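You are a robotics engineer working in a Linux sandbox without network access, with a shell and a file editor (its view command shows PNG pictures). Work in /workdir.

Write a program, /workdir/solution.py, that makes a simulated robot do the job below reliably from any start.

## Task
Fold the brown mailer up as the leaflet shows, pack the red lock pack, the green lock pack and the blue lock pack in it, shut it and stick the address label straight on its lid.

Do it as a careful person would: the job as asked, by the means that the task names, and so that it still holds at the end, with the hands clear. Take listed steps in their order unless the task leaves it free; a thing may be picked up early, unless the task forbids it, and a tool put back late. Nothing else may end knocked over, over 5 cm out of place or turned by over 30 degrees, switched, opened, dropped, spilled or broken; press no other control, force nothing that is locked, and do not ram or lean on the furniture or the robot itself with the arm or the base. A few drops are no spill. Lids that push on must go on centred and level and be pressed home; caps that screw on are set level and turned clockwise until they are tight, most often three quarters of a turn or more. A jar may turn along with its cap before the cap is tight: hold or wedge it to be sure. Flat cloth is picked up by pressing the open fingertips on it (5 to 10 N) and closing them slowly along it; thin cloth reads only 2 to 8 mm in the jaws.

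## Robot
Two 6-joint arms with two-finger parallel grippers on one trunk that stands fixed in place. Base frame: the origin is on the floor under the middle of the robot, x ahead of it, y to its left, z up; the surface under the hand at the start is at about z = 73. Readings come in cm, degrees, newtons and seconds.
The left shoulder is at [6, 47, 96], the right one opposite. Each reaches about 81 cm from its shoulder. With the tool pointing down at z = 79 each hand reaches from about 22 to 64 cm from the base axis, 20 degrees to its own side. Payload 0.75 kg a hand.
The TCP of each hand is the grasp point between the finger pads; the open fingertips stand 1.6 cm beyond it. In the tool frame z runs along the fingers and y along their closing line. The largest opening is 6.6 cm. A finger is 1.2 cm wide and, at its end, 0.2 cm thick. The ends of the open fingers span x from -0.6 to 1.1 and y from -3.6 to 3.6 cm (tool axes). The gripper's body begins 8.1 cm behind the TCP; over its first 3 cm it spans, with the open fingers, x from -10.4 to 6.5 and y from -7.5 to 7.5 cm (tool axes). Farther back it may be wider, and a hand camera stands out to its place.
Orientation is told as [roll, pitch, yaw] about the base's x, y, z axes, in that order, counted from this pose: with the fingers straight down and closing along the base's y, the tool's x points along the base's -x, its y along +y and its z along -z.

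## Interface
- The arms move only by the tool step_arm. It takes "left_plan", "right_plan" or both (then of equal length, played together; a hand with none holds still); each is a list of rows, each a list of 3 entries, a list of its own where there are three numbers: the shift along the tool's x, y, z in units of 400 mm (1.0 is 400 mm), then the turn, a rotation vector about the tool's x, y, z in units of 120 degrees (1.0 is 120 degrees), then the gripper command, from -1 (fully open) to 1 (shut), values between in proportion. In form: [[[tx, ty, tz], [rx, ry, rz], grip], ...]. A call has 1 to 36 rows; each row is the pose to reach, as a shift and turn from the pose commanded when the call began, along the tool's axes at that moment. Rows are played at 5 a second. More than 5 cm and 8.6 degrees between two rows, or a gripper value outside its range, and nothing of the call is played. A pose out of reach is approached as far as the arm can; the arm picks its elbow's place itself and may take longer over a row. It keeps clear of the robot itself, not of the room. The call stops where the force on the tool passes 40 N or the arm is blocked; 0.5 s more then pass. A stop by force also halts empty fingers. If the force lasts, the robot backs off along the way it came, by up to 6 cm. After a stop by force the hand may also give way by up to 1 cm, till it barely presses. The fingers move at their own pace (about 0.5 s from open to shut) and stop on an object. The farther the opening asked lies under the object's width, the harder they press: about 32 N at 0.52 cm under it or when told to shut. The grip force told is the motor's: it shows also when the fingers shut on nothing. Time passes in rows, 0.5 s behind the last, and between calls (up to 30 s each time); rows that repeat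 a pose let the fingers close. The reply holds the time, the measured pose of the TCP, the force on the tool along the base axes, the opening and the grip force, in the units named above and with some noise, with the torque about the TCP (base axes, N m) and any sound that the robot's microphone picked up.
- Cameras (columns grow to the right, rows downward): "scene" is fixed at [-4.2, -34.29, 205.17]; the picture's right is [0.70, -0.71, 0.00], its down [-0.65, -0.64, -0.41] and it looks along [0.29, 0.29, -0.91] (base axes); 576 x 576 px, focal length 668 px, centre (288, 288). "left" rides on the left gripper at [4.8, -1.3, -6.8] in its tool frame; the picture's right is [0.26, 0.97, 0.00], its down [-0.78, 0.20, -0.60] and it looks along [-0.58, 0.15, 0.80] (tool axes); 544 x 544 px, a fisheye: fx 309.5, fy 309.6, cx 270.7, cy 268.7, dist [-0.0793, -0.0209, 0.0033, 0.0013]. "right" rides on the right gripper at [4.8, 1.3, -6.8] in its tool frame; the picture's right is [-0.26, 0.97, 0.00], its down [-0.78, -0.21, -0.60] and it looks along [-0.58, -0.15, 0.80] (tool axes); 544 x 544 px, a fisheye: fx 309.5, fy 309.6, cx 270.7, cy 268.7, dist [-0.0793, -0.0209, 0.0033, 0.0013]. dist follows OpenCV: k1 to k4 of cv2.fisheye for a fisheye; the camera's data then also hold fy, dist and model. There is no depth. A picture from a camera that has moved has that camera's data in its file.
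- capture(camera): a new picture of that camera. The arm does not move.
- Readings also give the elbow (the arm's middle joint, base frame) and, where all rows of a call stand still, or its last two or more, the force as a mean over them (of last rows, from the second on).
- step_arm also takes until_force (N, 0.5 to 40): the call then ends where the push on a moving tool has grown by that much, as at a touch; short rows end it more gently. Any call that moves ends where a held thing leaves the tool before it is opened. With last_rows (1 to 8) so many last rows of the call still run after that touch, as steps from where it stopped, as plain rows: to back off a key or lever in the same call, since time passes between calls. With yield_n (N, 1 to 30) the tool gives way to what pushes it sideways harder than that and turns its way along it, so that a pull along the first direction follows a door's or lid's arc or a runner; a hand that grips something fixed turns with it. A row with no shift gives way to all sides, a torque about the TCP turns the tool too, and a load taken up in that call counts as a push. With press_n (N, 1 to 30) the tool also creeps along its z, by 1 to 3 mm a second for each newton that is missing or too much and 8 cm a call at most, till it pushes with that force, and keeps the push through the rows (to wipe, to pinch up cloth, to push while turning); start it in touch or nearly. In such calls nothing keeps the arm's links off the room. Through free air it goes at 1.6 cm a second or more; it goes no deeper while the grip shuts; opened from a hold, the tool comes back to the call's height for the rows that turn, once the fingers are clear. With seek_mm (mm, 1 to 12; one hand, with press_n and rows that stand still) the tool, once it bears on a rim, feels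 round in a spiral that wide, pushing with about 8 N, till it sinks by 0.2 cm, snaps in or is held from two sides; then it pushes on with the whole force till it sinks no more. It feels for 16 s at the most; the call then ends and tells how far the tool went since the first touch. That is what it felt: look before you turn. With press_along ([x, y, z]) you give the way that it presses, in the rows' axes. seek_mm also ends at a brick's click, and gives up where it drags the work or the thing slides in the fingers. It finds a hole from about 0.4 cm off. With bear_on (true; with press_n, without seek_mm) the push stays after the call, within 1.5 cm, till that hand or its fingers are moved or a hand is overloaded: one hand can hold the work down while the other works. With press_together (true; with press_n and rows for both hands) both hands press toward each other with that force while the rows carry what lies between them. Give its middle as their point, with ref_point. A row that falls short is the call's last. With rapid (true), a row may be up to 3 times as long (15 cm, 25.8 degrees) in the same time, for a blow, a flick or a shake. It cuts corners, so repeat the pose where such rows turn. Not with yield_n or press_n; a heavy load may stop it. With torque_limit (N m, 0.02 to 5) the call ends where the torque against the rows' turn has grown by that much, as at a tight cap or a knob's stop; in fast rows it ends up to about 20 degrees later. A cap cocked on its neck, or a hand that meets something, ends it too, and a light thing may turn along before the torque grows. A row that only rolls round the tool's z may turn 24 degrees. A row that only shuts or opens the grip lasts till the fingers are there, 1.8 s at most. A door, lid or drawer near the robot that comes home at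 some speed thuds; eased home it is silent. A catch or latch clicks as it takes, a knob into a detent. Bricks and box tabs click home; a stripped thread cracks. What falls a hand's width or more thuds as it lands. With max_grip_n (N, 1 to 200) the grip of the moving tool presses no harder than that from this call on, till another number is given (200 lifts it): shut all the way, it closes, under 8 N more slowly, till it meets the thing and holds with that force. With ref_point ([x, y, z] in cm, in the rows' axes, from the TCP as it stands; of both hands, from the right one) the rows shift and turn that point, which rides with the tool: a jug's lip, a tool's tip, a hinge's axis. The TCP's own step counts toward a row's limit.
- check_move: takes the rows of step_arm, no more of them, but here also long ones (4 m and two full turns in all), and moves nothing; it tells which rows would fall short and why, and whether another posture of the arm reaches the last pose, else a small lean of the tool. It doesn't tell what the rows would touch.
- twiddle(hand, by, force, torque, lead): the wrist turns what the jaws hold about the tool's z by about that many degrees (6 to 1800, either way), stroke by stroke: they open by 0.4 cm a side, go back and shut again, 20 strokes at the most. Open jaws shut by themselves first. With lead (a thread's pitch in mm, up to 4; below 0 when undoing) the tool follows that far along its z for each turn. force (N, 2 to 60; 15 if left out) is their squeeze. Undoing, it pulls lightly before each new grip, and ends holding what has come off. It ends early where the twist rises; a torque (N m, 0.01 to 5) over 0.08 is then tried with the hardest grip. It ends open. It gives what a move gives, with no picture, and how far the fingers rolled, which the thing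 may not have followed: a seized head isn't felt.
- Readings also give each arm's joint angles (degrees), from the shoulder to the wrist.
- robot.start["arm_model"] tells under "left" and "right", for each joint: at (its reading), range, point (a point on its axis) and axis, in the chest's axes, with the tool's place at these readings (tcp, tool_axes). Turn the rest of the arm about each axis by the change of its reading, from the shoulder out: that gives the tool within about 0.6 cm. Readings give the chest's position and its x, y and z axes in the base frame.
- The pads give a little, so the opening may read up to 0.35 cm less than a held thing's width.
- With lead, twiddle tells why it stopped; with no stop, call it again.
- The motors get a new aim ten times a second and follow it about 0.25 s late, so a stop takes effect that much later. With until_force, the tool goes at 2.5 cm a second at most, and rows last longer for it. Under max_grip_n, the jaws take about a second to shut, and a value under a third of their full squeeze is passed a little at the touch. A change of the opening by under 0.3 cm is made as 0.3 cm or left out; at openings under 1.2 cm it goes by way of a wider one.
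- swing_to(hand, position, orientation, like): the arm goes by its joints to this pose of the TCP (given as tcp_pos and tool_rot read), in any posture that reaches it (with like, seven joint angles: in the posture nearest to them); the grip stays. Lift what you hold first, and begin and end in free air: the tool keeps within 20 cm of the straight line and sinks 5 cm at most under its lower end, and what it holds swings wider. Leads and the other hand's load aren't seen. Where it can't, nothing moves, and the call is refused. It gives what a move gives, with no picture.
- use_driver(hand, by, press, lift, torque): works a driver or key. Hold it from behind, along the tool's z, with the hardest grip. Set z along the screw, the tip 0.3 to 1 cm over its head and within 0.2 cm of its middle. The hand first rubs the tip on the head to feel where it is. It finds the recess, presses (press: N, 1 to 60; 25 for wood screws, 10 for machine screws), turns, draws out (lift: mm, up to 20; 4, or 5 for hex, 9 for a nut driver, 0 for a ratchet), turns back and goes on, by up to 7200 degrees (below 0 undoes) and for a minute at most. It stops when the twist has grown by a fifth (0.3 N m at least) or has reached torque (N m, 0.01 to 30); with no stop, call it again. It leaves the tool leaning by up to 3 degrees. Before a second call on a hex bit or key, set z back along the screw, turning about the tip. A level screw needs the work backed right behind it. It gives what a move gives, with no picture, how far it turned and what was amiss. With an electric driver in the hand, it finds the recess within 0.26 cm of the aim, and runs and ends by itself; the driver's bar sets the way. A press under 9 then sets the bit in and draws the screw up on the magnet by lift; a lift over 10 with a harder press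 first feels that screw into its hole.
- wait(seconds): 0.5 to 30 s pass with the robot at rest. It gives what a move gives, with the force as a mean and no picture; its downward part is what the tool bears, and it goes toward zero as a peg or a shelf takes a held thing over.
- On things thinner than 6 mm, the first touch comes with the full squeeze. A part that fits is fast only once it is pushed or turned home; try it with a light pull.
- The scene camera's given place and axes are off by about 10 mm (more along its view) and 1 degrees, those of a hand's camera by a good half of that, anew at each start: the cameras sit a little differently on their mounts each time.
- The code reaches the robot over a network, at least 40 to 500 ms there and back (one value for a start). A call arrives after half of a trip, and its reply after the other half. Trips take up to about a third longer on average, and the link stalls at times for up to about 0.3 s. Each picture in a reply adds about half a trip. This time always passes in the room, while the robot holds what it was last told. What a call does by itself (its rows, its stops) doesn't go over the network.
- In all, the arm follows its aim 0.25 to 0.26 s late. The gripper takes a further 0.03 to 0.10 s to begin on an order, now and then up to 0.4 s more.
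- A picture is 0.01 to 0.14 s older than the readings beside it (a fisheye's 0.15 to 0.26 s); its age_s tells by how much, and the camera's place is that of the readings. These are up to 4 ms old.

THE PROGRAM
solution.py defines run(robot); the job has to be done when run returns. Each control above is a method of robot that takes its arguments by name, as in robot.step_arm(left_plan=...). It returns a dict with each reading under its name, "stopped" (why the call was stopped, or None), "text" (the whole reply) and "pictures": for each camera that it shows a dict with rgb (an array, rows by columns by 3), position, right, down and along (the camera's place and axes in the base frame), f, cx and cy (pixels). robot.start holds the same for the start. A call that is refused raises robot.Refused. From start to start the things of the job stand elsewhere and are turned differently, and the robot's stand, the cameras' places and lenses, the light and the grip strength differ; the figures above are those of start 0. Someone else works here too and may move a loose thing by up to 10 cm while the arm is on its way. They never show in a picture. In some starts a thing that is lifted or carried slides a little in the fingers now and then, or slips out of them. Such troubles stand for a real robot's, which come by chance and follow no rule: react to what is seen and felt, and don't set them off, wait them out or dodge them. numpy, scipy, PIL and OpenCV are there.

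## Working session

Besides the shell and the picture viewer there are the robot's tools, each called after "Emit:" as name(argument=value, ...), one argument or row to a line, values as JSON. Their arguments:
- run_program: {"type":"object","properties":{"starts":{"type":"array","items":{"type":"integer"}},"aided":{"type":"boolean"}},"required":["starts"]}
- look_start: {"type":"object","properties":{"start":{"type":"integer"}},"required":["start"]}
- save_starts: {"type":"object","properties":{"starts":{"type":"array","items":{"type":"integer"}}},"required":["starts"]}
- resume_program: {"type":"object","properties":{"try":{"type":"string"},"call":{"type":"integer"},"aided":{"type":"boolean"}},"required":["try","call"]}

Start 0 reads:
clock: 0.0
left_tcp_pos: [32.35, 14.19, 106.3]
left_tool_rot: [0.7, 0.5, -0.2]
left_contact_force: [0.0, 0.5, 0.4]
left_torque: [0.05, -0.01, -0.03]
left_width: 6.6
left_grasp_force: 0.1
left_joint angles: [51.2, 12.9, 0.0, 72.6, 0.0, 95.4, 51.0]
left_elbow: [13.8, 37.29, 123.9]
right_tcp_pos: [32.38, -13.95, 100.9]
right_tool_rot: [-0.7, 0.4, 0.2]
right_contact_force: [0.1, 0.0, 0.1]
right_torque: [-0.03, -0.04, -0.04]
right_width: 6.6
right_grasp_force: 0.0
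right_joint angles: [51.5, 13.4, 0.0, 82.2, -0.1, 85.3, 51.2]
right_elbow: [13.91, -37.0, 123.79]
chest position: [-0.01, 0.01, 96.01]
chest axes: [[1.0, -0.0004, 0.0], [0.0004, 1.0, 0.0], [0.0, 0.0, 1.0]]
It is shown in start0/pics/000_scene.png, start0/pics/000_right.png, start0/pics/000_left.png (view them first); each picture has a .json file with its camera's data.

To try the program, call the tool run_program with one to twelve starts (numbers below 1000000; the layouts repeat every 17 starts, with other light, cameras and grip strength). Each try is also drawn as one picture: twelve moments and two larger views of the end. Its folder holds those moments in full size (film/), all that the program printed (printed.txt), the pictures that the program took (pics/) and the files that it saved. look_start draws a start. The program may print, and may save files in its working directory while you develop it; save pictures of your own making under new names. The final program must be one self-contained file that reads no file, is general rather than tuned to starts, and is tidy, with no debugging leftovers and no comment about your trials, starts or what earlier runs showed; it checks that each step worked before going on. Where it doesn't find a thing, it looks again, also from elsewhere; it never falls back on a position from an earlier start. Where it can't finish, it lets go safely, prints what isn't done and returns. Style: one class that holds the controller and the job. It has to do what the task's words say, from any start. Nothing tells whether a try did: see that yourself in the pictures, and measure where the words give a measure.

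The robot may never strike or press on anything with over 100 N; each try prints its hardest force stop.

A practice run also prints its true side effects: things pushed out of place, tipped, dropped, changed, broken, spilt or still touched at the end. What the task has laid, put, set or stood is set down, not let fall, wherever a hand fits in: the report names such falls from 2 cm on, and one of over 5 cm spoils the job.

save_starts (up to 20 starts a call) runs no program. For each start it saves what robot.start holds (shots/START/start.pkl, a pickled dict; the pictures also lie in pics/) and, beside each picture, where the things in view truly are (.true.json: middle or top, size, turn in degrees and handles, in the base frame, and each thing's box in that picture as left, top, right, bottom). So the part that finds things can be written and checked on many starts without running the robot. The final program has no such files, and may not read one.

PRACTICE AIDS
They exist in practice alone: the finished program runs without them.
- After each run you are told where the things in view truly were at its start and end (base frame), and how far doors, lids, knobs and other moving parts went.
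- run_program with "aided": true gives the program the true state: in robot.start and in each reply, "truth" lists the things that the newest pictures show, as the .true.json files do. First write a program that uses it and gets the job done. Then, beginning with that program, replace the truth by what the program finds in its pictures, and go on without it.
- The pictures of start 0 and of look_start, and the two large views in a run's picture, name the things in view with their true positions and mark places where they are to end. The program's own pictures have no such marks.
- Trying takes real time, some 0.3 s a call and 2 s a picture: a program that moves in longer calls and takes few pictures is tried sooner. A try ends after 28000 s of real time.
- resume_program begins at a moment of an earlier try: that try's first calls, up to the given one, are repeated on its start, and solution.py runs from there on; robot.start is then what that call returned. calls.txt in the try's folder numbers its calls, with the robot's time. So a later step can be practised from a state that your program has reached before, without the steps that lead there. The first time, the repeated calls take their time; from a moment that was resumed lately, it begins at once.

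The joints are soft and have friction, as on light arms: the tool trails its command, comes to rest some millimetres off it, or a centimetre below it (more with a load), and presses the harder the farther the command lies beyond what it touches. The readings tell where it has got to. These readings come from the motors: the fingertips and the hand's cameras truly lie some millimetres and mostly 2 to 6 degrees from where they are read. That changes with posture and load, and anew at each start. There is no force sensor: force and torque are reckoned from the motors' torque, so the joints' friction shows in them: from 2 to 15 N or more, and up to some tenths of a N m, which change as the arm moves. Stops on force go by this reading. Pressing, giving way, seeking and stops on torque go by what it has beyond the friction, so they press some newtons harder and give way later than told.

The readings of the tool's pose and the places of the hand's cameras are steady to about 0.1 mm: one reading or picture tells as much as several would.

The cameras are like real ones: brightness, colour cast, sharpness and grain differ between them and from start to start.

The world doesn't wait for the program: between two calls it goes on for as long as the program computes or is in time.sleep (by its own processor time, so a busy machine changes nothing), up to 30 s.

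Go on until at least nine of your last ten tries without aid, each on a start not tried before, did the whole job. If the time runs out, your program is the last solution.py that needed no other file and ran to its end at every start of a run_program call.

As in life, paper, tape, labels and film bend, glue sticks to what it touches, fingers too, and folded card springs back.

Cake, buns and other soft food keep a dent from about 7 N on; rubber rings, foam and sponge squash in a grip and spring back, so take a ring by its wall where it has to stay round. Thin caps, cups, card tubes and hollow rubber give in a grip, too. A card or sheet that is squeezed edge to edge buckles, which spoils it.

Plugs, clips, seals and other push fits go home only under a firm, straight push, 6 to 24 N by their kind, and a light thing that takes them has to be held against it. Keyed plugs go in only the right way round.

```bash
cd /workdir && ls -laR . | head -50 && cat start0/pics/*.json && nproc && free -g && python3 -V
```

```text
.:
total 16
drwxr-xr-x  4 agent agent 4096 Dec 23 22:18 .
drwxr-xr-x 22 root  root  4096 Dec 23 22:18 ..
drwxr-xr-x  2 agent agent 4096 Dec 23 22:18 pics
drwxr-xr-x  3 agent agent 4096 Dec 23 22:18 start0

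./pics:
total 8
drwxr-xr-x 2 agent agent 4096 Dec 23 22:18 .
drwxr-xr-x 4 agent agent 4096 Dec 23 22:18 ..

./start0:
total 12
drwxr-xr-x 3 agent agent 4096 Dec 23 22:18 .
drwxr-xr-x 4 agent agent 4096 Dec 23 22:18 ..
drwxr-xr-x 2 agent agent 4096 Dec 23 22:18 pics

./start0/pics:
total 1416
drwxr-xr-x 2 agent agent   4096 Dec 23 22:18 .
drwxr-xr-x 3 agent agent   4096 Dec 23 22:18 ..
-rw-r--r-- 1 agent agent    270 Jan  1  1970 000_left.json
-rw-r--r-- 1 agent agent 452116 Jan  1  1970 000_left.png
-rw-r--r-- 1 agent agent    275 Jan  1  1970 000_right.json
-rw-r--r-- 1 agent agent 431692 Jan  1  1970 000_right.png
-rw-r--r-- 1 agent agent    196 Jan  1  1970 000_scene.json
-rw-r--r-- 1 agent agent 540205 Jan  1  1970 000_scene.png
{"position": [27.7, 12.9, 113.16], "right": [-0.2532, 0.9673, 0.0149], "down": [0.7814, 0.1955, 0.5925], "along": [0.5703, 0.1617, -0.8054], "f": 309.5, "cx": 270.7, "cy": 268.7, "fy": 309.6, "dist": [-0.0793, -0.0209, 0.0033, 0.0013], "model": "fisheye", "age_s": 0.21}{"position": [27.7, -12.65, 107.67], "right": [0.2518, 0.9676, -0.0137], "down": [0.7804, -0.1947, 0.5943], "along": [0.5724, -0.1604, -0.8042], "f": 309.5, "cx": 270.7, "cy": 268.7, "fy": 309.6, "dist": [-0.0793, -0.0209, 0.0033, 0.0013], "model": "fisheye", "age_s": 0.214}{"position": [-4.2, -34.29, 205.17], "right": [0.7037, -0.7105, 0.0], "down": [-0.6476, -0.6415, -0.4113], "along": [0.2922, 0.2894, -0.9115], "f": 667.6, "cx": 288.0, "cy": 288.0, "age_s": 0.118}2
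               total        used        free      shared  buff/cache   available
Mem:               3           0           3           0           0           3
Swap:              0           0           0
Python 3.13.15
```

View /workdir/start0/pics/000_scene.png

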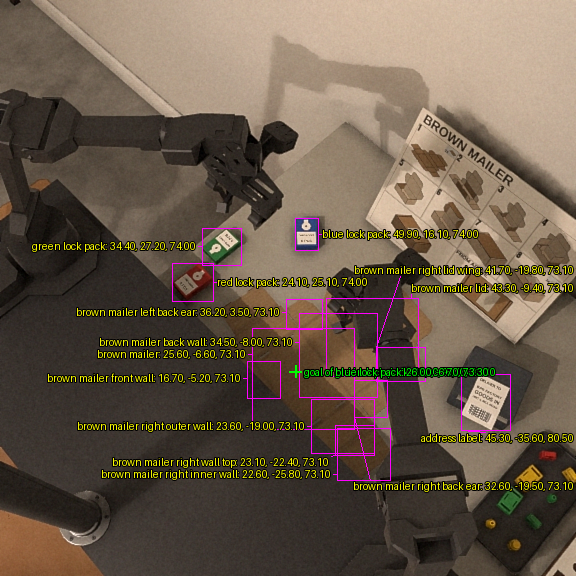

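View /workdir/start0/pics/000_right.png

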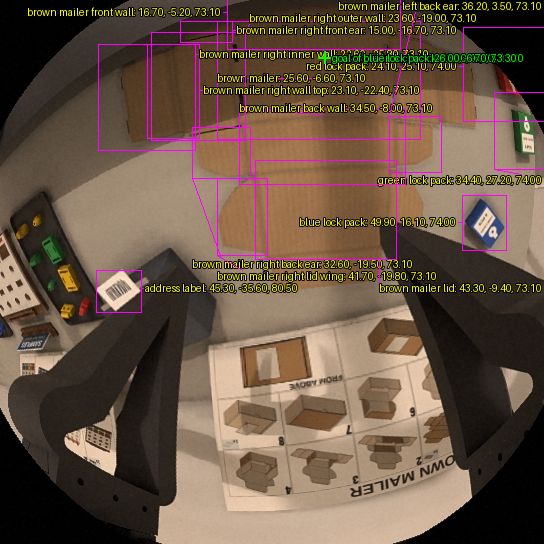

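View /workdir/start0/pics/000_left.png

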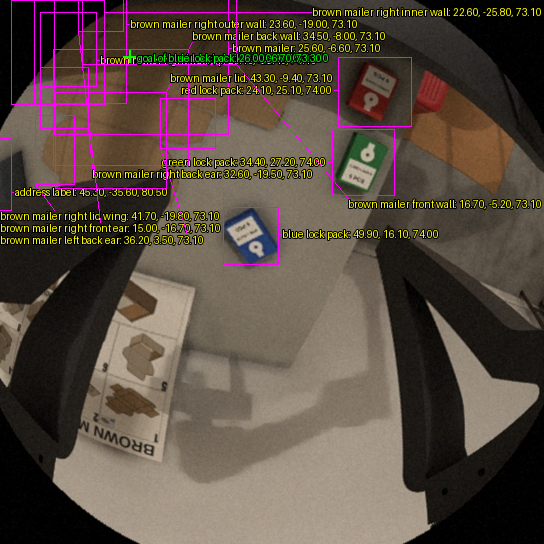

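Emit:
save_starts(
  starts=[0,1,2,3,4,5,6,7,8,9,10,11,12,13,14,15,16],
)

```text
shots/0: start.pkl, pics/000_scene.true.json, pics/000_right.true.json, pics/000_left.true.json
shots/1: start.pkl, pics/000_scene.true.json, pics/000_right.true.json, pics/000_left.true.json
shots/2: start.pkl, pics/000_scene.true.json, pics/000_right.true.json, pics/000_left.true.json
shots/3: start.pkl, pics/000_scene.true.json, pics/000_right.true.json, pics/000_left.true.json
shots/4: start.pkl, pics/000_scene.true.json, pics/000_right.true.json, pics/000_left.true.json
shots/5: start.pkl, pics/000_scene.true.json, pics/000_right.true.json, pics/000_left.true.json
shots/6: start.pkl, pics/000_scene.true.json, pics/000_right.true.json, pics/000_left.true.json
shots/7: start.pkl, pics/000_scene.true.json, pics/000_right.true.json, pics/000_left.true.json
shots/8: start.pkl, pics/000_scene.true.json, pics/000_right.true.json, pics/000_left.true.json
shots/9: start.pkl, pics/000_scene.true.json, pics/000_right.true.json, pics/000_left.true.json
shots/10: start.pkl, pics/000_scene.true.json, pics/000_right.true.json, pics/000_left.true.json
shots/11: start.pkl, pics/000_scene.true.json, pics/000_right.true.json, pics/000_left.true.json
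shots/12: start.pkl, pics/000_scene.true.json, pics/000_right.true.json, pics/000_left.true.json
shots/13: start.pkl, pics/000_scene.true.json, pics/000_right.true.json, pics/000_left.true.json
shots/14: start.pkl, pics/000_scene.true.json, pics/000_right.true.json, pics/000_left.true.json
shots/15: start.pkl, pics/000_scene.true.json, pics/000_right.true.json, pics/000_left.true.json
shots/16: start.pkl, pics/000_scene.true.json, pics/000_right.true.json, pics/000_left.true.json
```

```bash
cd /workdir && ls -R shots/0 && cat shots/0/pics/000_scene.true.json && echo && python3 -c "
import pickle
d=pickle.load(open('shots/0/start.pkl','rb'))
for k,v in d.items():
    if k=='pictures':
        for c,p in v.items(): print(c,{a:(b if a!='rgb' else b.shape) for a,b in p.items()})
    else: print(k,':',v)
"; python3 -c "import cv2,scipy,numpy;print(cv2.__version__,scipy.__version__,numpy.__version__)"; pip list 2>/dev/null
```

```text
shots/0:
pics
start.pkl

shots/0/pics:
000_left.json
000_left.png
000_left.true.json
000_right.json
000_right.png
000_right.true.json
000_scene.json
000_scene.png
000_scene.true.json
{"time_s": 0.0, "things": [{"name": "brown mailer", "centre": [25.6, -6.6, 73.1], "size": [18.6, 11.8, 0.3], "yaw": -99.0, "tilt": 0, "foot_top_z": [73.0, 73.3], "box": [252, 328, 354, 429]}, {"name": "red lock pack", "centre": [24.1, 25.1, 74.0], "size": [4.8, 7.2, 2.0], "yaw": -94.0, "tilt": 0, "foot_top_z": [73.0, 75.0], "box": [172, 263, 213, 301]}, {"name": "brown mailer inside", "top": [26.0, -6.7, 73.3], "size": [14.2, 9.1], "yaw": -99.0}, {"name": "green lock pack", "centre": [34.4, 27.2, 74.0], "size": [4.8, 7.2, 2.0], "yaw": 88.0, "tilt": 0, "foot_top_z": [73.0, 75.0], "box": [202, 228, 241, 265]}, {"name": "blue lock pack", "centre": [49.9, 16.1, 74.0],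 "size": [4.8, 7.2, 2.0], "yaw": -44.0, "tilt": 0, "foot_top_z": [73.0, 75.0], "box": [295, 218, 318, 250]}, {"name": "address label", "centre": [45.3, -35.6, 80.5], "size": [6.0, 9.0, 0.0], "yaw": -74.0, "tilt": 0, "foot_top_z": [80.4, 80.6], "box": [461, 374, 510, 430]}, {"name": "brown mailer right back ear", "centre": [32.6, -19.5, 73.1], "handles": [[31.9, -21.5, 73.1]], "moves": "turns", "axis": [-0.99, 0.15, 0.0], "pivot": [33.2, -16.9, 73.1], "now": 0.0, "shut_open": [90.0, 0.0], "box": [354, 380, 387, 417]}, {"name": "brown mailer back wall", "centre": [34.5, -8.0, 73.1], "moves": "turns", "axis": [-0.15, -0.99, 0.0], "pivot": [31.4, -7.5, 73.1], "now": -0.0, "shut_open": [90.0, 0.0], "box": [299, 313, 377, 397]}, {"name": "brown mailer right outer wall", "centre": [23.6, -19.0, 73.1], "moves": "turns", "axis": [-0.99, 0.15, 0.0], "pivot": [24.1, -15.8, 73.1], "now": -0.0, "shut_open": [90.0, 0.0], "box": [311, 399, 374, 453]}, {"name": "brown mailer right lid wing", "centre": [41.7, -19.8, 73.1], "handles": [[42.6, -22.2, 73.1]], "moves": "turns", "axis": [-0.99, 0.15, 0.0], "pivot": [41.9, -17.5, 73.1], "now": 0.0, "shut_open": [90.0, 0.0], "box": [376, 347, 425, 381]}, {"name": "brown mailer lid", "centre": [43.3, -9.4, 73.1], "moves": "turns", "axis": [-0.15, -0.99, 0.0], "pivot": [37.6, -8.5, 73.1], "now": -0.0, "shut_open": [90.0, 0.0], "box": [326, 298, 418, 376]}, {"name": "brown mailer right wall top", "centre": [23.1, -22.4, 73.1], "moves": "turns", "axis": [-0.99, 0.15, 0.0], "pivot": [23.2, -22.1, 73.1], "now": 0.0, "shut_open": [90.0, 0.0], "box": [335, 425, 374, 455]}, {"name": "brown mailer right inner wall", "centre": [22.6, -25.8, 73.1], "handles": [[22.2, -28.1, 73.1]], "moves": "turns", "axis": [-0.99, 0.15, 0.0], "pivot": [23.1, -22.7, 73.1],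 "now": 0.0, "shut_open": [90.0, 0.0], "box": [337, 428, 390, 480]}, {"name": "brown mailer right front ear", "centre": [15.0, -16.7, 73.1], "handles": [[15.0, -18.8, 73.1]], "moves": "turns", "axis": [-0.99, 0.15, 0.0], "pivot": [15.2, -14.1, 73.1], "now": -0.0, "shut_open": [90.0, 0.0]}, {"name": "brown mailer front wall", "centre": [16.7, -5.2, 73.1], "moves": "turns", "axis": [0.15, 0.99, 0.0], "pivot": [19.7, -5.7, 73.1], "now": 0.0, "shut_open": [90.0, 0.0], "box": [247, 361, 280, 398]}, {"name": "brown mailer left back ear", "centre": [36.2, 3.5, 73.1], "handles": [[36.1, 5.6, 73.1]], "moves": "turns", "axis": [0.99, -0.15, 0.0], "pivot": [36.0, 0.9, 73.1], "now": 0.0, "shut_open": [90.0, 0.0], "box": [286, 299, 322, 329]}]}
stopped : None
text : clock: 0.0
left_tcp_pos: [32.35, 14.19, 106.3]
left_tool_rot: [0.7, 0.5, -0.2]
left_contact_force: [0.0, 0.5, 0.4]
left_torque: [0.05, -0.01, -0.03]
left_width: 6.6
left_grasp_force: 0.1
left_joint angles: [51.2, 12.9, 0.0, 72.6, 0.0, 95.4, 51.0]
left_elbow: [13.8, 37.29, 123.9]
right_tcp_pos: [32.38, -13.95, 100.9]
right_tool_rot: [-0.7, 0.4, 0.2]
right_contact_force: [0.1, 0.0, 0.1]
right_torque: [-0.03, -0.04, -0.04]
right_width: 6.6
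right_grasp_force: 0.0
right_joint angles: [51.5, 13.4, 0.0, 82.2, -0.1, 85.3, 51.2]
right_elbow: [13.91, -37.0, 123.79]
chest position: [-0.01, 0.01, 96.01]
chest axes: [[1.0, -0.0004, 0.0], [0.0004, 1.0, 0.0], [0.0, 0.0, 1.0]]
clock : 0.0
left_tcp_pos : [32.35, 14.19, 106.3]
left_tool_rot : [0.7, 0.5, -0.2]
left_contact_force : [0.0, 0.5, 0.4]
left_torque : [0.05, -0.01, -0.03]
left_width : 6.6
left_grasp_force : 0.1
left_joint angles : [51.2, 12.9, 0.0, 72.6, 0.0, 95.4, 51.0]
left_elbow : [13.8, 37.29, 123.9]
right_tcp_pos : [32.38, -13.95, 100.9]
right_tool_rot : [-0.7, 0.4, 0.2]
right_contact_force : [0.1, 0.0, 0.1]
right_torque : [-0.03, -0.04, -0.04]
right_width : 6.6
right_grasp_force : 0.0
right_joint angles : [51.5, 13.4, 0.0, 82.2, -0.1, 85.3, 51.2]
right_elbow : [13.91, -37.0, 123.79]
chest position : [-0.01, 0.01, 96.01]
chest axes : [[1.0, -0.0004, 0.0], [0.0004, 1.0, 0.0], [0.0, 0.0, 1.0]]
scene {'position': array([ -4.2 , -34.29, 205.17]), 'right': array([ 0.7037, -0.7105,  0.    ]), 'down': array([-0.6476, -0.6415, -0.4113]), 'along': array([ 0.2922,  0.2894, -0.9115]), 'f': 667.6, 'cx': 288.0, 'cy': 288.0, 'age_s': 0.118, 'rgb': (576, 576, 3)}
right {'position': array([ 27.7 , -12.65, 107.67]), 'right': array([ 0.2518,  0.9676, -0.0137]), 'down': array([ 0.7804, -0.1947,  0.5943]), 'along': array([ 0.5724, -0.1604, -0.8042]), 'f': 309.5, 'cx': 270.7, 'cy': 268.7, 'fy': 309.6, 'dist': array([-0.0793, -0.0209,  0.0033,  0.0013]), 'model': 'fisheye', 'age_s': 0.214, 'rgb': (544, 544, 3)}
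left {'position': array([ 27.7 ,  12.9 , 113.16]), 'right': array([-0.2532,  0.9673,  0.0149]), 'down': array([0.7814, 0.1955, 0.5925]), 'along': array([ 0.5703,  0.1617, -0.8054]), 'f': 309.5, 'cx': 270.7, 'cy': 268.7, 'fy': 309.6, 'dist': array([-0.0793, -0.0209,  0.0033,  0.0013]), 'model': 'fisheye', 'age_s': 0.21, 'rgb': (544, 544, 3)}
arm_model : {'left': {'at': [51.24, 12.86, 0.0, 72.65, 0.0, 95.44, 50.98], 'range': [[-175.0, 175.0], [-104.0, 70.0], [0.0, 0.0], [2.0, 178.0], [-175.0, 175.0], [-105.0, 126.0], [-175.0, 175.0]], 'point': [[6.0, 47.0, -4.81], [6.0, 47.0, 0.0], [6.0, 47.0, 0.0], [13.81, 37.27, 27.92], [26.3, 21.72, 29.49], [32.54, 13.95, 30.28], [32.43, 14.08, 19.8]], 'axis': [[0.0, 0.0, -1.0], [0.7797, 0.6261, 0.0], [0.0, 0.0, 0.0], [0.7797, 0.6261, 0.0], [-0.6242, 0.7773, -0.0784], [0.7797, 0.6261, 0.0], [0.0103, -0.0129, 0.9999]], 'slides': [False, False, False, False, False, False, False], 'tcp': [32.34, 14.21, 10.3], 'tool_axes': [[-0.9999, 0.0036, 0.0096], [0.0037, 0.9999, 0.0128], [-0.0095, 0.0129, -0.9999]]}, 'right': {'at': [51.45, 13.37, 0.0, 82.24, -0.1, 85.25, 51.23], 'range': [[-175.0, 175.0], [-104.0, 70.0], [0.0, 0.0], [2.0, 178.0], [-175.0, 175.0], [-105.0, 126.0], [-175.0, 175.0]], 'point': [[6.0, -47.0, -4.8], [6.0, -47.0, 0.0], [6.0, -47.0, 0.0], [13.93, -37.04, 27.81], [26.34, -21.48, 25.85], [32.54, -13.69, 24.87], [32.45, -13.83, 14.4]], 'axis': [[0.0, 0.0, 1.0], [-0.7821, 0.6231, 0.0], [0.0, 0.0, 0.0], [-0.7821, 0.6231, 0.0], [0.6202, 0.7784, -0.0979], [-0.7822, 0.623, -0.0017], [-0.0081, -0.0129, -0.9999]], 'slides': [False, False, False, False, False, False, False], 'tcp': [32.38, -13.95, 4.9], 'tool_axes': [[-1.0, -0.0033, 0.0074], [-0.0034, 0.9999, -0.0129], [-0.0073, -0.0129, -0.9999]]}}
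4.12.0 1.16.1 2.3.5
```

```bash
cd /workdir && mkdir -p tmp && python3 -c "
import pickle,numpy as np
from PIL import Image, ImageDraw
ims=[]
for s in range(17):
    d=pickle.load(open(f'shots/{s}/start.pkl','rb'))
    im=Image.fromarray(d['pictures']['scene']['rgb']); ImageDraw.Draw(im).text((5,5),str(s),fill=(255,0,0)); ims.append(np.array(im))
for k in range(3):
    g=ims[k*6:k*6+6]
    while len(g)<6: g.append(np.zeros_like(ims[0]))
    Image.fromarray(np.vstack([np.hstack(g[:3]),np.hstack(g[3:])])).save(f'tmp/scenes{k}.png')
"
```

```text
(no output)
```

View /workdir/tmp/scenes0.png

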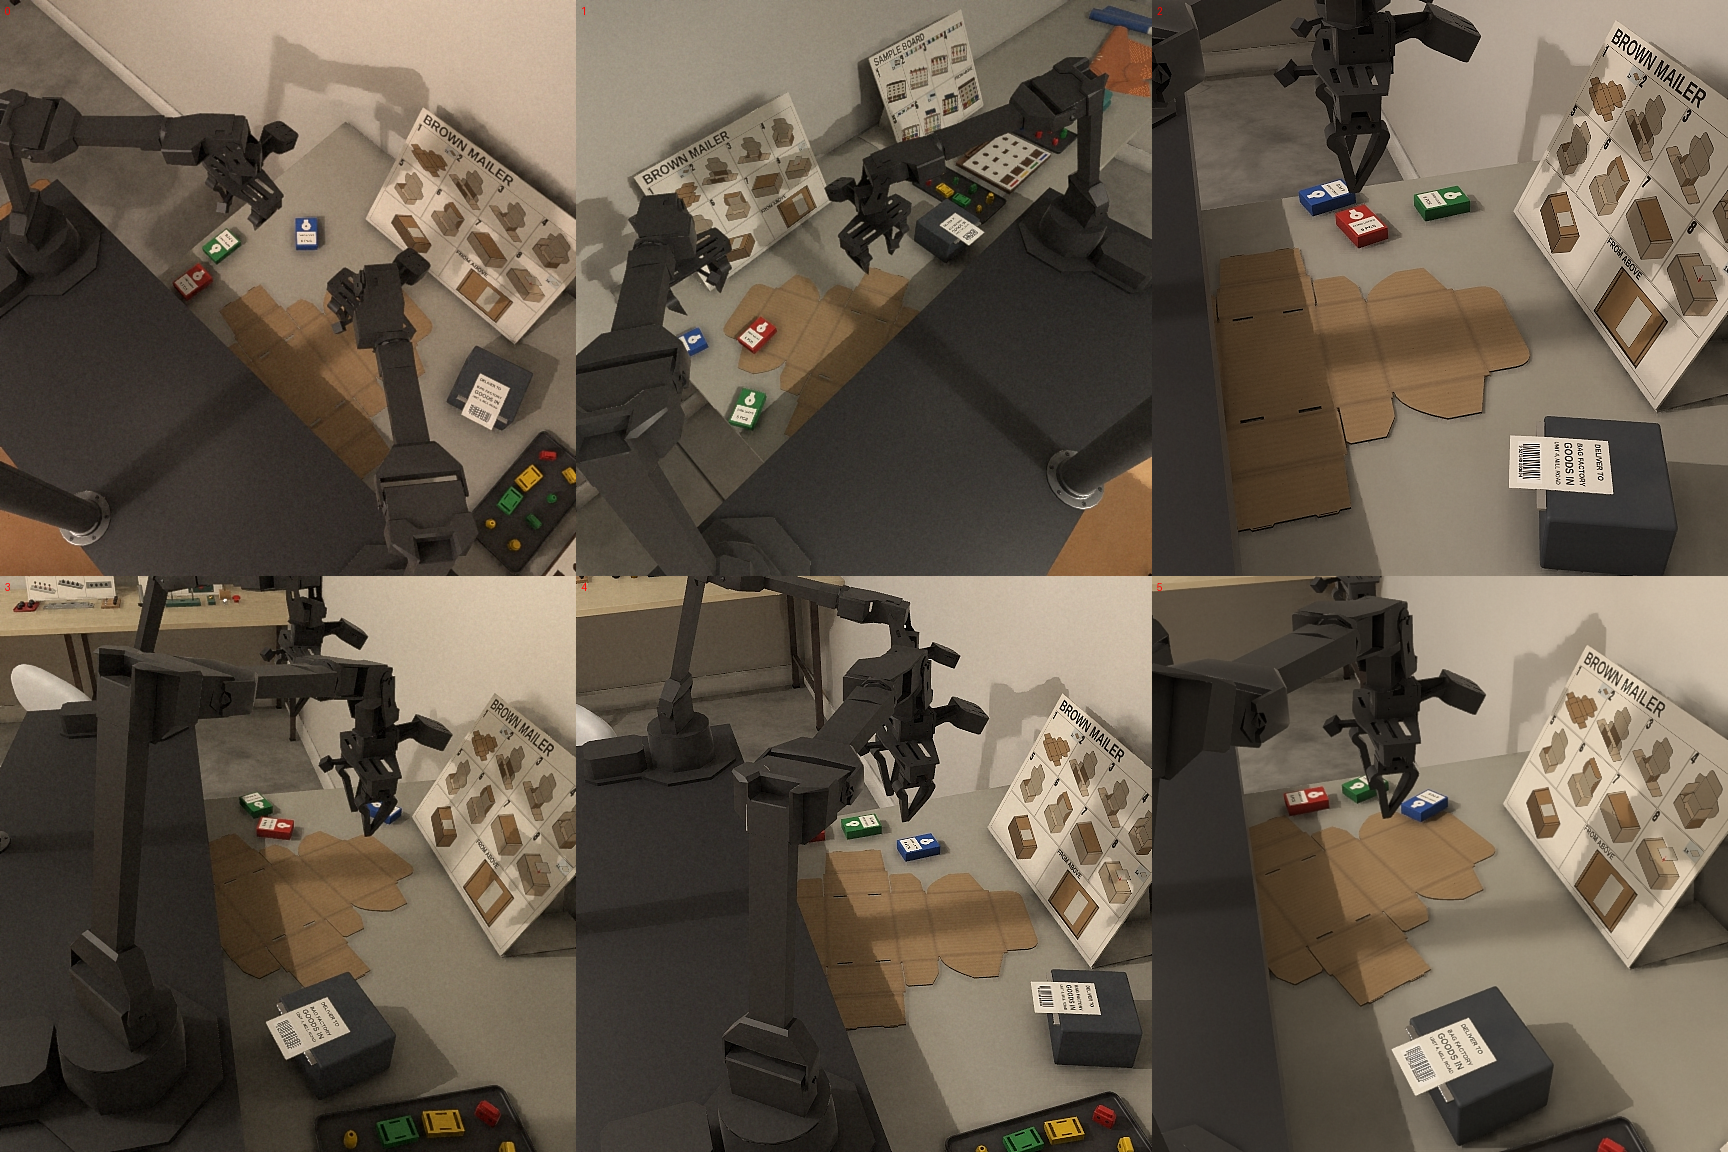

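View /workdir/tmp/scenes1.png

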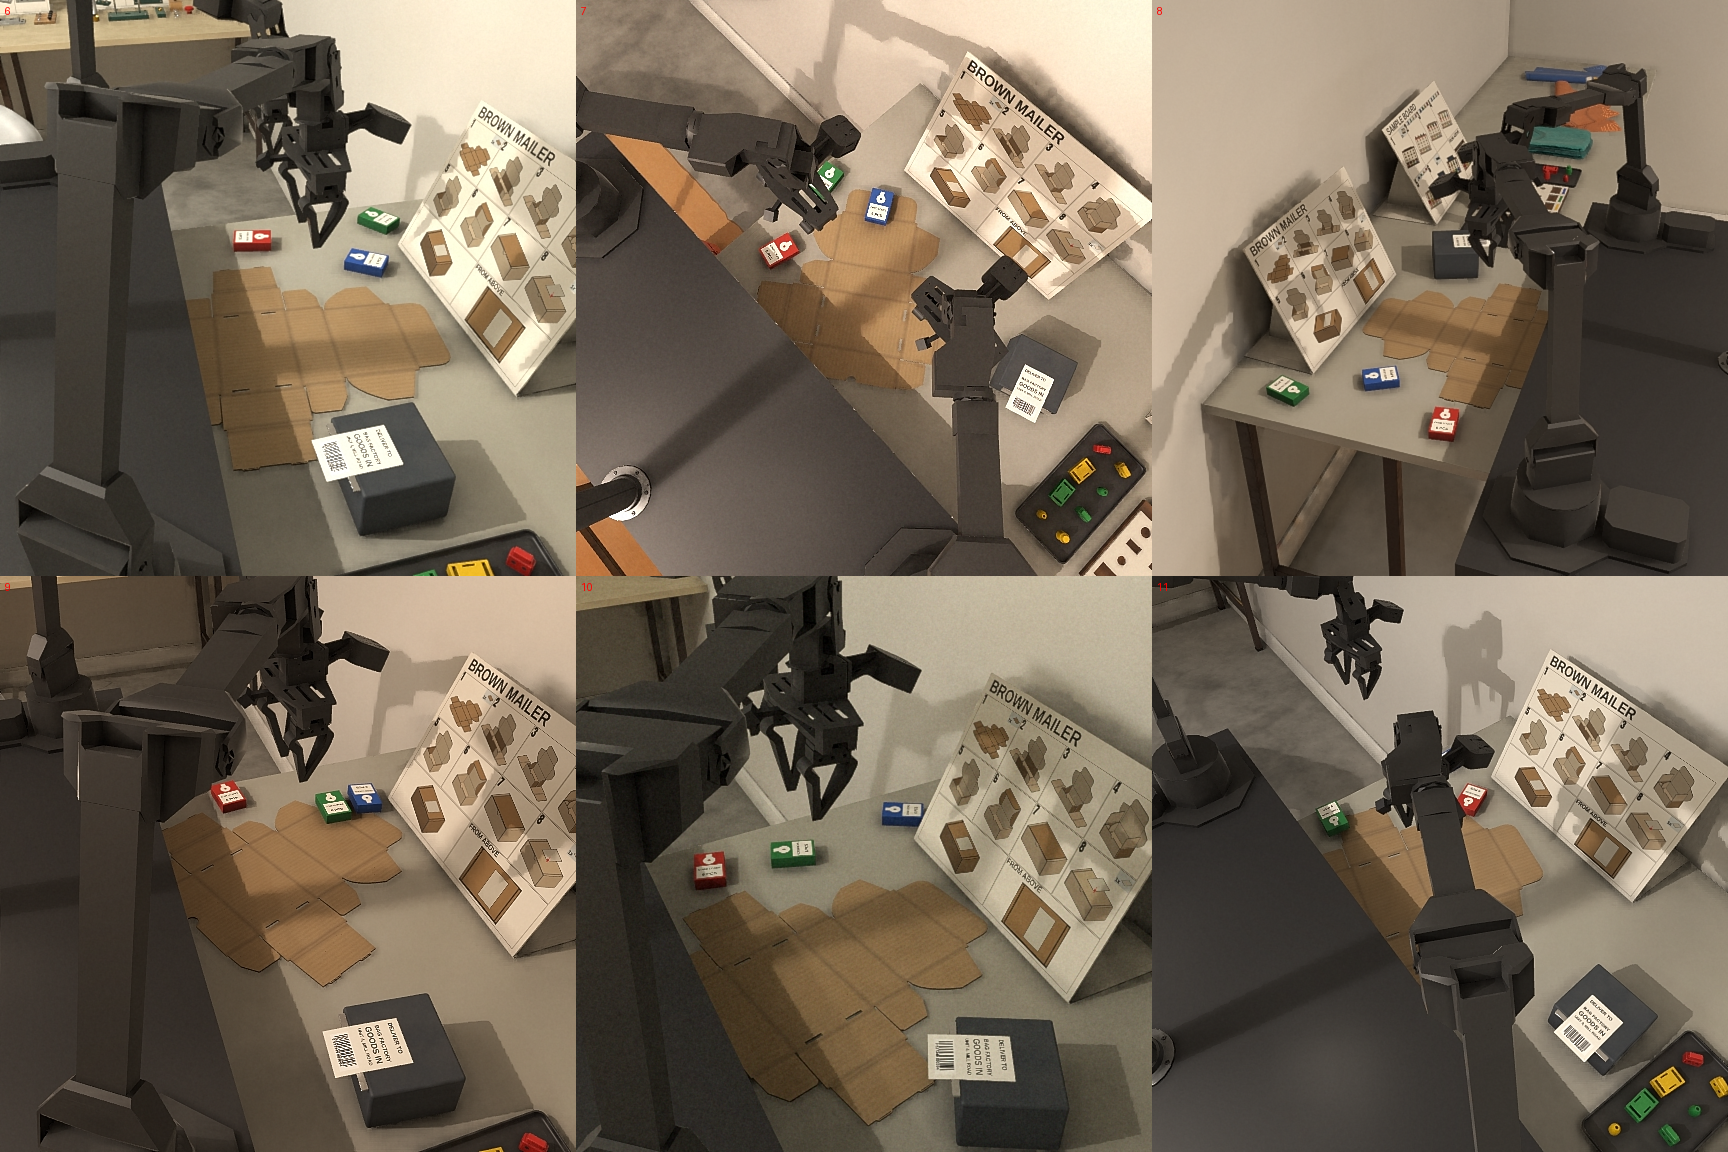

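View /workdir/tmp/scenes2.png

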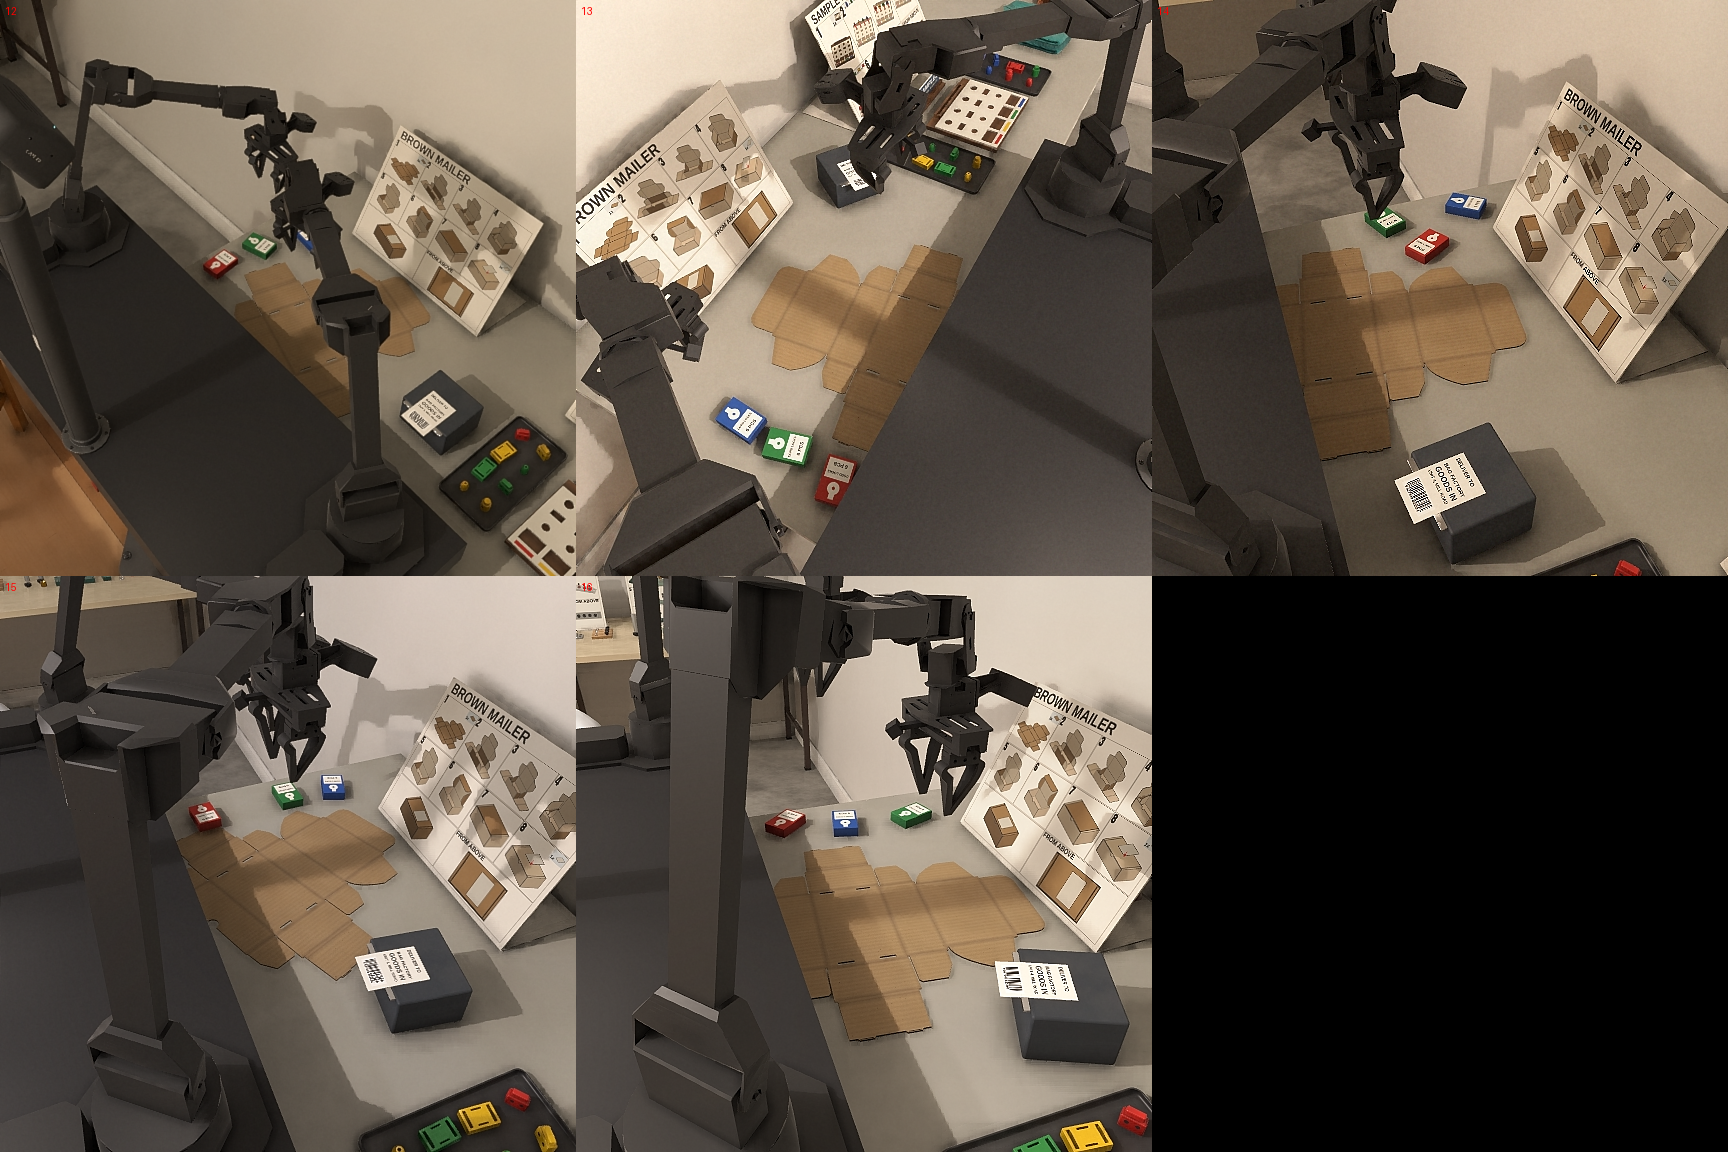

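```bash
cd /workdir && python3 -c "
import json,glob
for s in range(17):
    T={}
    for f in glob.glob(f'shots/{s}/pics/*.true.json'):
        for t in json.load(open(f))['things']: T[t['name']]=t
    print('---',s)
    for n in ['brown mailer','red lock pack','green lock pack','blue lock pack','address label']:
        t=T.get(n)
        print('  ',n, t and (t['centre'],t['size'],t['yaw']), end=';')
    print()
    if s==0: print(list(T))
"
```

```text
--- 0
   brown mailer ([25.6, -6.6, 73.1], [18.6, 11.8, 0.3], -99.0);   red lock pack ([24.1, 25.1, 74.0], [4.8, 7.2, 2.0], -94.0);   green lock pack ([34.4, 27.2, 74.0], [4.8, 7.2, 2.0], 88.0);   blue lock pack ([49.9, 16.1, 74.0], [4.8, 7.2, 2.0], -44.0);   address label ([45.3, -35.6, 80.5], [6.0, 9.0, 0.0], -74.0);
['brown mailer', 'red lock pack', 'brown mailer inside', 'green lock pack', 'blue lock pack', 'address label', 'brown mailer right back ear', 'brown mailer back wall', 'brown mailer right outer wall', 'brown mailer right lid wing', 'brown mailer lid', 'brown mailer right wall top', 'brown mailer right inner wall', 'brown mailer right front ear', 'brown mailer front wall', 'brown mailer left back ear']
--- 1
   brown mailer ([25.8, 3.1, 73.1], [18.6, 11.8, 0.3], -69.0);   red lock pack ([43.1, 15.8, 74.3], [4.8, 7.2, 2.0], -174.0);   green lock pack ([31.3, 27.7, 74.0], [4.8, 7.2, 2.0], -151.0);   blue lock pack ([52.3, 27.6, 74.0], [4.8, 7.2, 2.0], 166.0);   address label ([26.6, -35.8, 80.5], [6.0, 9.0, 0.0], -93.0);
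--- 2
   brown mailer ([23.6, -4.7, 73.1], [18.6, 11.8, 0.3], -92.0);   red lock pack ([39.2, 19.4, 74.0], [4.8, 7.2, 2.0], 15.0);   green lock pack ([52.0, 22.0, 74.0], [4.8, 7.2, 2.0], -85.0);   blue lock pack ([35.9, 28.6, 74.0], [4.8, 7.2, 2.0], 105.0);   address label ([46.4, -33.5, 80.5], [6.0, 9.0, 0.0], -112.0);
--- 3
   brown mailer ([27.2, -11.1, 73.1], [18.6, 11.8, 0.3], -68.0);   red lock pack ([32.1, 10.9, 74.0], [4.8, 7.2, 2.0], -111.0);   green lock pack ([29.3, 20.9, 74.0], [4.8, 7.2, 2.0], -160.0);   blue lock pack ([56.6, 13.8, 74.0], [4.8, 7.2, 2.0], 39.0);   address label ([27.4, -43.7, 80.5], [6.0, 9.0, 0.0], -74.0);
--- 4
   brown mailer ([28.7, -3.6, 73.1], [18.6, 11.8, 0.3], -103.0);   red lock pack ([26.3, 26.7, 74.0], [4.8, 7.2, 2.0], -96.0);   green lock pack ([37.5, 25.1, 74.0], [4.8, 7.2, 2.0], 89.0);   blue lock pack ([45.9, 14.7, 74.0], [4.8, 7.2, 2.0], -88.0);   address label ([49.5, -35.0, 80.5], [6.0, 9.0, 0.0], -111.0);
--- 5
   brown mailer ([25.8, 4.2, 73.1], [18.6, 11.8, 0.3], -72.0);   red lock pack ([28.0, 29.5, 74.0], [4.8, 7.2, 2.0], -87.0);   green lock pack ([39.0, 31.0, 74.0], [4.8, 7.2, 2.0], 113.0);   blue lock pack ([47.7, 21.5, 74.2], [4.8, 7.2, 2.0], 121.0);   address label ([33.9, -33.8, 80.5], [6.0, 9.0, 0.0], -81.0);
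--- 6
   brown mailer ([27.4, -3.2, 73.1], [18.6, 11.8, 0.3], -96.0);   red lock pack ([33.2, 27.2, 74.0], [4.8, 7.2, 2.0], -103.0);   green lock pack ([59.7, 28.5, 74.0], [4.8, 7.2, 2.0], 35.0);   blue lock pack ([52.0, 14.5, 74.0], [4.8, 7.2, 2.0], 54.0);   address label ([33.4, -31.8, 80.5], [6.0, 9.0, 0.0], -90.0);
--- 7
   brown mailer ([30.5, -5.2, 73.1], [18.6, 11.8, 0.3], -53.0);   red lock pack ([28.2, 18.0, 74.0], [4.8, 7.2, 2.0], -102.0);   green lock pack ([46.4, 23.3, 74.0], [4.8, 7.2, 2.0], -79.0);   blue lock pack ([50.7, 10.7, 74.3], [4.8, 7.2, 2.0], -58.0);   address label ([43.7, -37.4, 80.5], [6.0, 9.0, 0.0], -71.0);
--- 8
   brown mailer ([29.6, -7.0, 73.1], [18.6, 11.8, 0.3], -91.0);   red lock pack ([31.5, 23.4, 74.0], [4.8, 7.2, 2.0], -171.0);   green lock pack ([64.4, 24.0, 74.0], [4.8, 7.2, 2.0], 76.0);   blue lock pack ([48.1, 14.5, 74.0], [4.8, 7.2, 2.0], -61.0);   address label ([43.5, -35.4, 80.5], [6.0, 9.0, 0.0], -68.0);
--- 9
   brown mailer ([30.3, 0.9, 73.2], [18.6, 11.8, 0.3], -68.0);   red lock pack ([32.4, 25.9, 74.0], [4.8, 7.2, 2.0], 6.0);   green lock pack ([50.2, 15.8, 74.3], [4.8, 7.2, 2.0], -3.0);   blue lock pack ([57.0, 16.5, 74.2], [4.8, 7.2, 2.0], 172.0);   address label ([33.4, -36.6, 80.5], [6.0, 9.0, 0.0], -97.0);
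--- 10
   brown mailer ([30.3, -12.0, 73.1], [18.6, 11.8, 0.3], -80.0);   red lock pack ([28.2, 17.7, 74.0], [4.8, 7.2, 2.0], -17.0);   green lock pack ([41.7, 15.7, 74.0], [4.8, 7.2, 2.0], 69.0);   blue lock pack ([63.7, 17.7, 74.0], [4.8, 7.2, 2.0], 58.0);   address label ([40.3, -37.2, 80.5], [6.0, 9.0, 0.0], -121.0);
--- 11
   brown mailer ([26.7, 9.0, 73.2], [18.6, 11.8, 0.3], -104.0);   red lock pack ([53.2, 19.1, 74.2], [4.8, 7.2, 2.0], 119.0);   green lock pack ([26.2, 32.0, 74.2], [4.8, 7.2, 2.0], 172.0);   blue lock pack ([58.5, 31.7, 74.0], [4.8, 7.2, 2.0], -86.0);   address label ([35.4, -33.2, 80.5], [6.0, 9.0, 0.0], -85.0);
--- 12
   brown mailer ([31.1, -2.3, 73.1], [18.6, 11.8, 0.3], -107.0);   red lock pack ([29.9, 26.5, 74.0], [4.8, 7.2, 2.0], 97.0);   green lock pack ([40.9, 25.3, 74.0], [4.8, 7.2, 2.0], 15.0);   blue lock pack ([52.4, 18.4, 74.0], [4.8, 7.2, 2.0], 173.0);   address label ([33.6, -37.1, 80.5], [6.0, 9.0, 0.0], -91.0);
--- 13
   brown mailer ([23.9, -6.0, 73.1], [18.6, 11.8, 0.3], -82.0);   red lock pack ([21.3, 22.8, 74.0], [4.8, 7.2, 2.0], 13.0);   green lock pack ([31.2, 22.1, 74.0], [4.8, 7.2, 2.0], -74.0);   blue lock pack ([40.6, 22.2, 74.0], [4.8, 7.2, 2.0], -93.0);   address label ([49.8, -33.9, 80.5], [6.0, 9.0, 0.0], -124.0);
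--- 14
   brown mailer ([25.6, -6.1, 73.1], [18.6, 11.8, 0.3], -99.0);   red lock pack ([46.1, 10.2, 74.0], [4.8, 7.2, 2.0], -59.0);   green lock pack ([41.0, 20.6, 74.0], [4.8, 7.2, 2.0], 20.0);   blue lock pack ([57.6, 19.9, 74.0], [4.8, 7.2, 2.0], 50.0);   address label ([30.1, -41.3, 80.5], [6.0, 9.0, 0.0], -86.0);
--- 15
   brown mailer ([31.3, -6.9, 73.1], [18.6, 11.8, 0.3], -68.0);   red lock pack ([26.6, 17.4, 74.2], [4.8, 7.2, 2.0], 4.0);   green lock pack ([45.6, 18.6, 74.0], [4.8, 7.2, 2.0], 179.0);   blue lock pack ([56.3, 17.9, 74.0], [4.8, 7.2, 2.0], 160.0);   address label ([40.1, -35.3, 80.5], [6.0, 9.0, 0.0], -99.0);
--- 16
   brown mailer ([30.2, -8.4, 73.1], [18.6, 11.8, 0.3], -96.0);   red lock pack ([26.3, 25.1, 74.0], [4.8, 7.2, 2.0], 130.0);   green lock pack ([51.6, 20.4, 74.0], [4.8, 7.2, 2.0], 109.0);   blue lock pack ([37.6, 21.4, 74.0], [4.8, 7.2, 2.0], 167.0);   address label ([44.9, -34.2, 80.5], [6.0, 9.0, 0.0], -113.0);
```

```bash
cd /workdir && python3 -c "
import pickle,numpy as np,cv2
from PIL import Image
d=pickle.load(open('shots/7/start.pkl','rb'))
im=d['pictures']['scene']['rgb']
src=np.float32([[390,53],[600,225],[472,300],[329,172]])
dst=np.float32([[0,0],[1200,0],[1200,1000],[0,1000]])
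H=cv2.getPerspectiveTransform(src,dst)
Image.fromarray(cv2.warpPerspective(im,H,(1200,1000),flags=cv2.INTER_CUBIC)).save('tmp/leaf.png')
ims=[]
for s in [2,4,10]:
    d=pickle.load(open(f'shots/{s}/start.pkl','rb'))
    ims.append(np.hstack([d['pictures']['left']['rgb'][::-1,::-1],d['pictures']['right']['rgb'][::-1,::-1]]))
Image.fromarray(np.vstack(ims)).save('tmp/hands.png')
"
```

```text
(no output)
```

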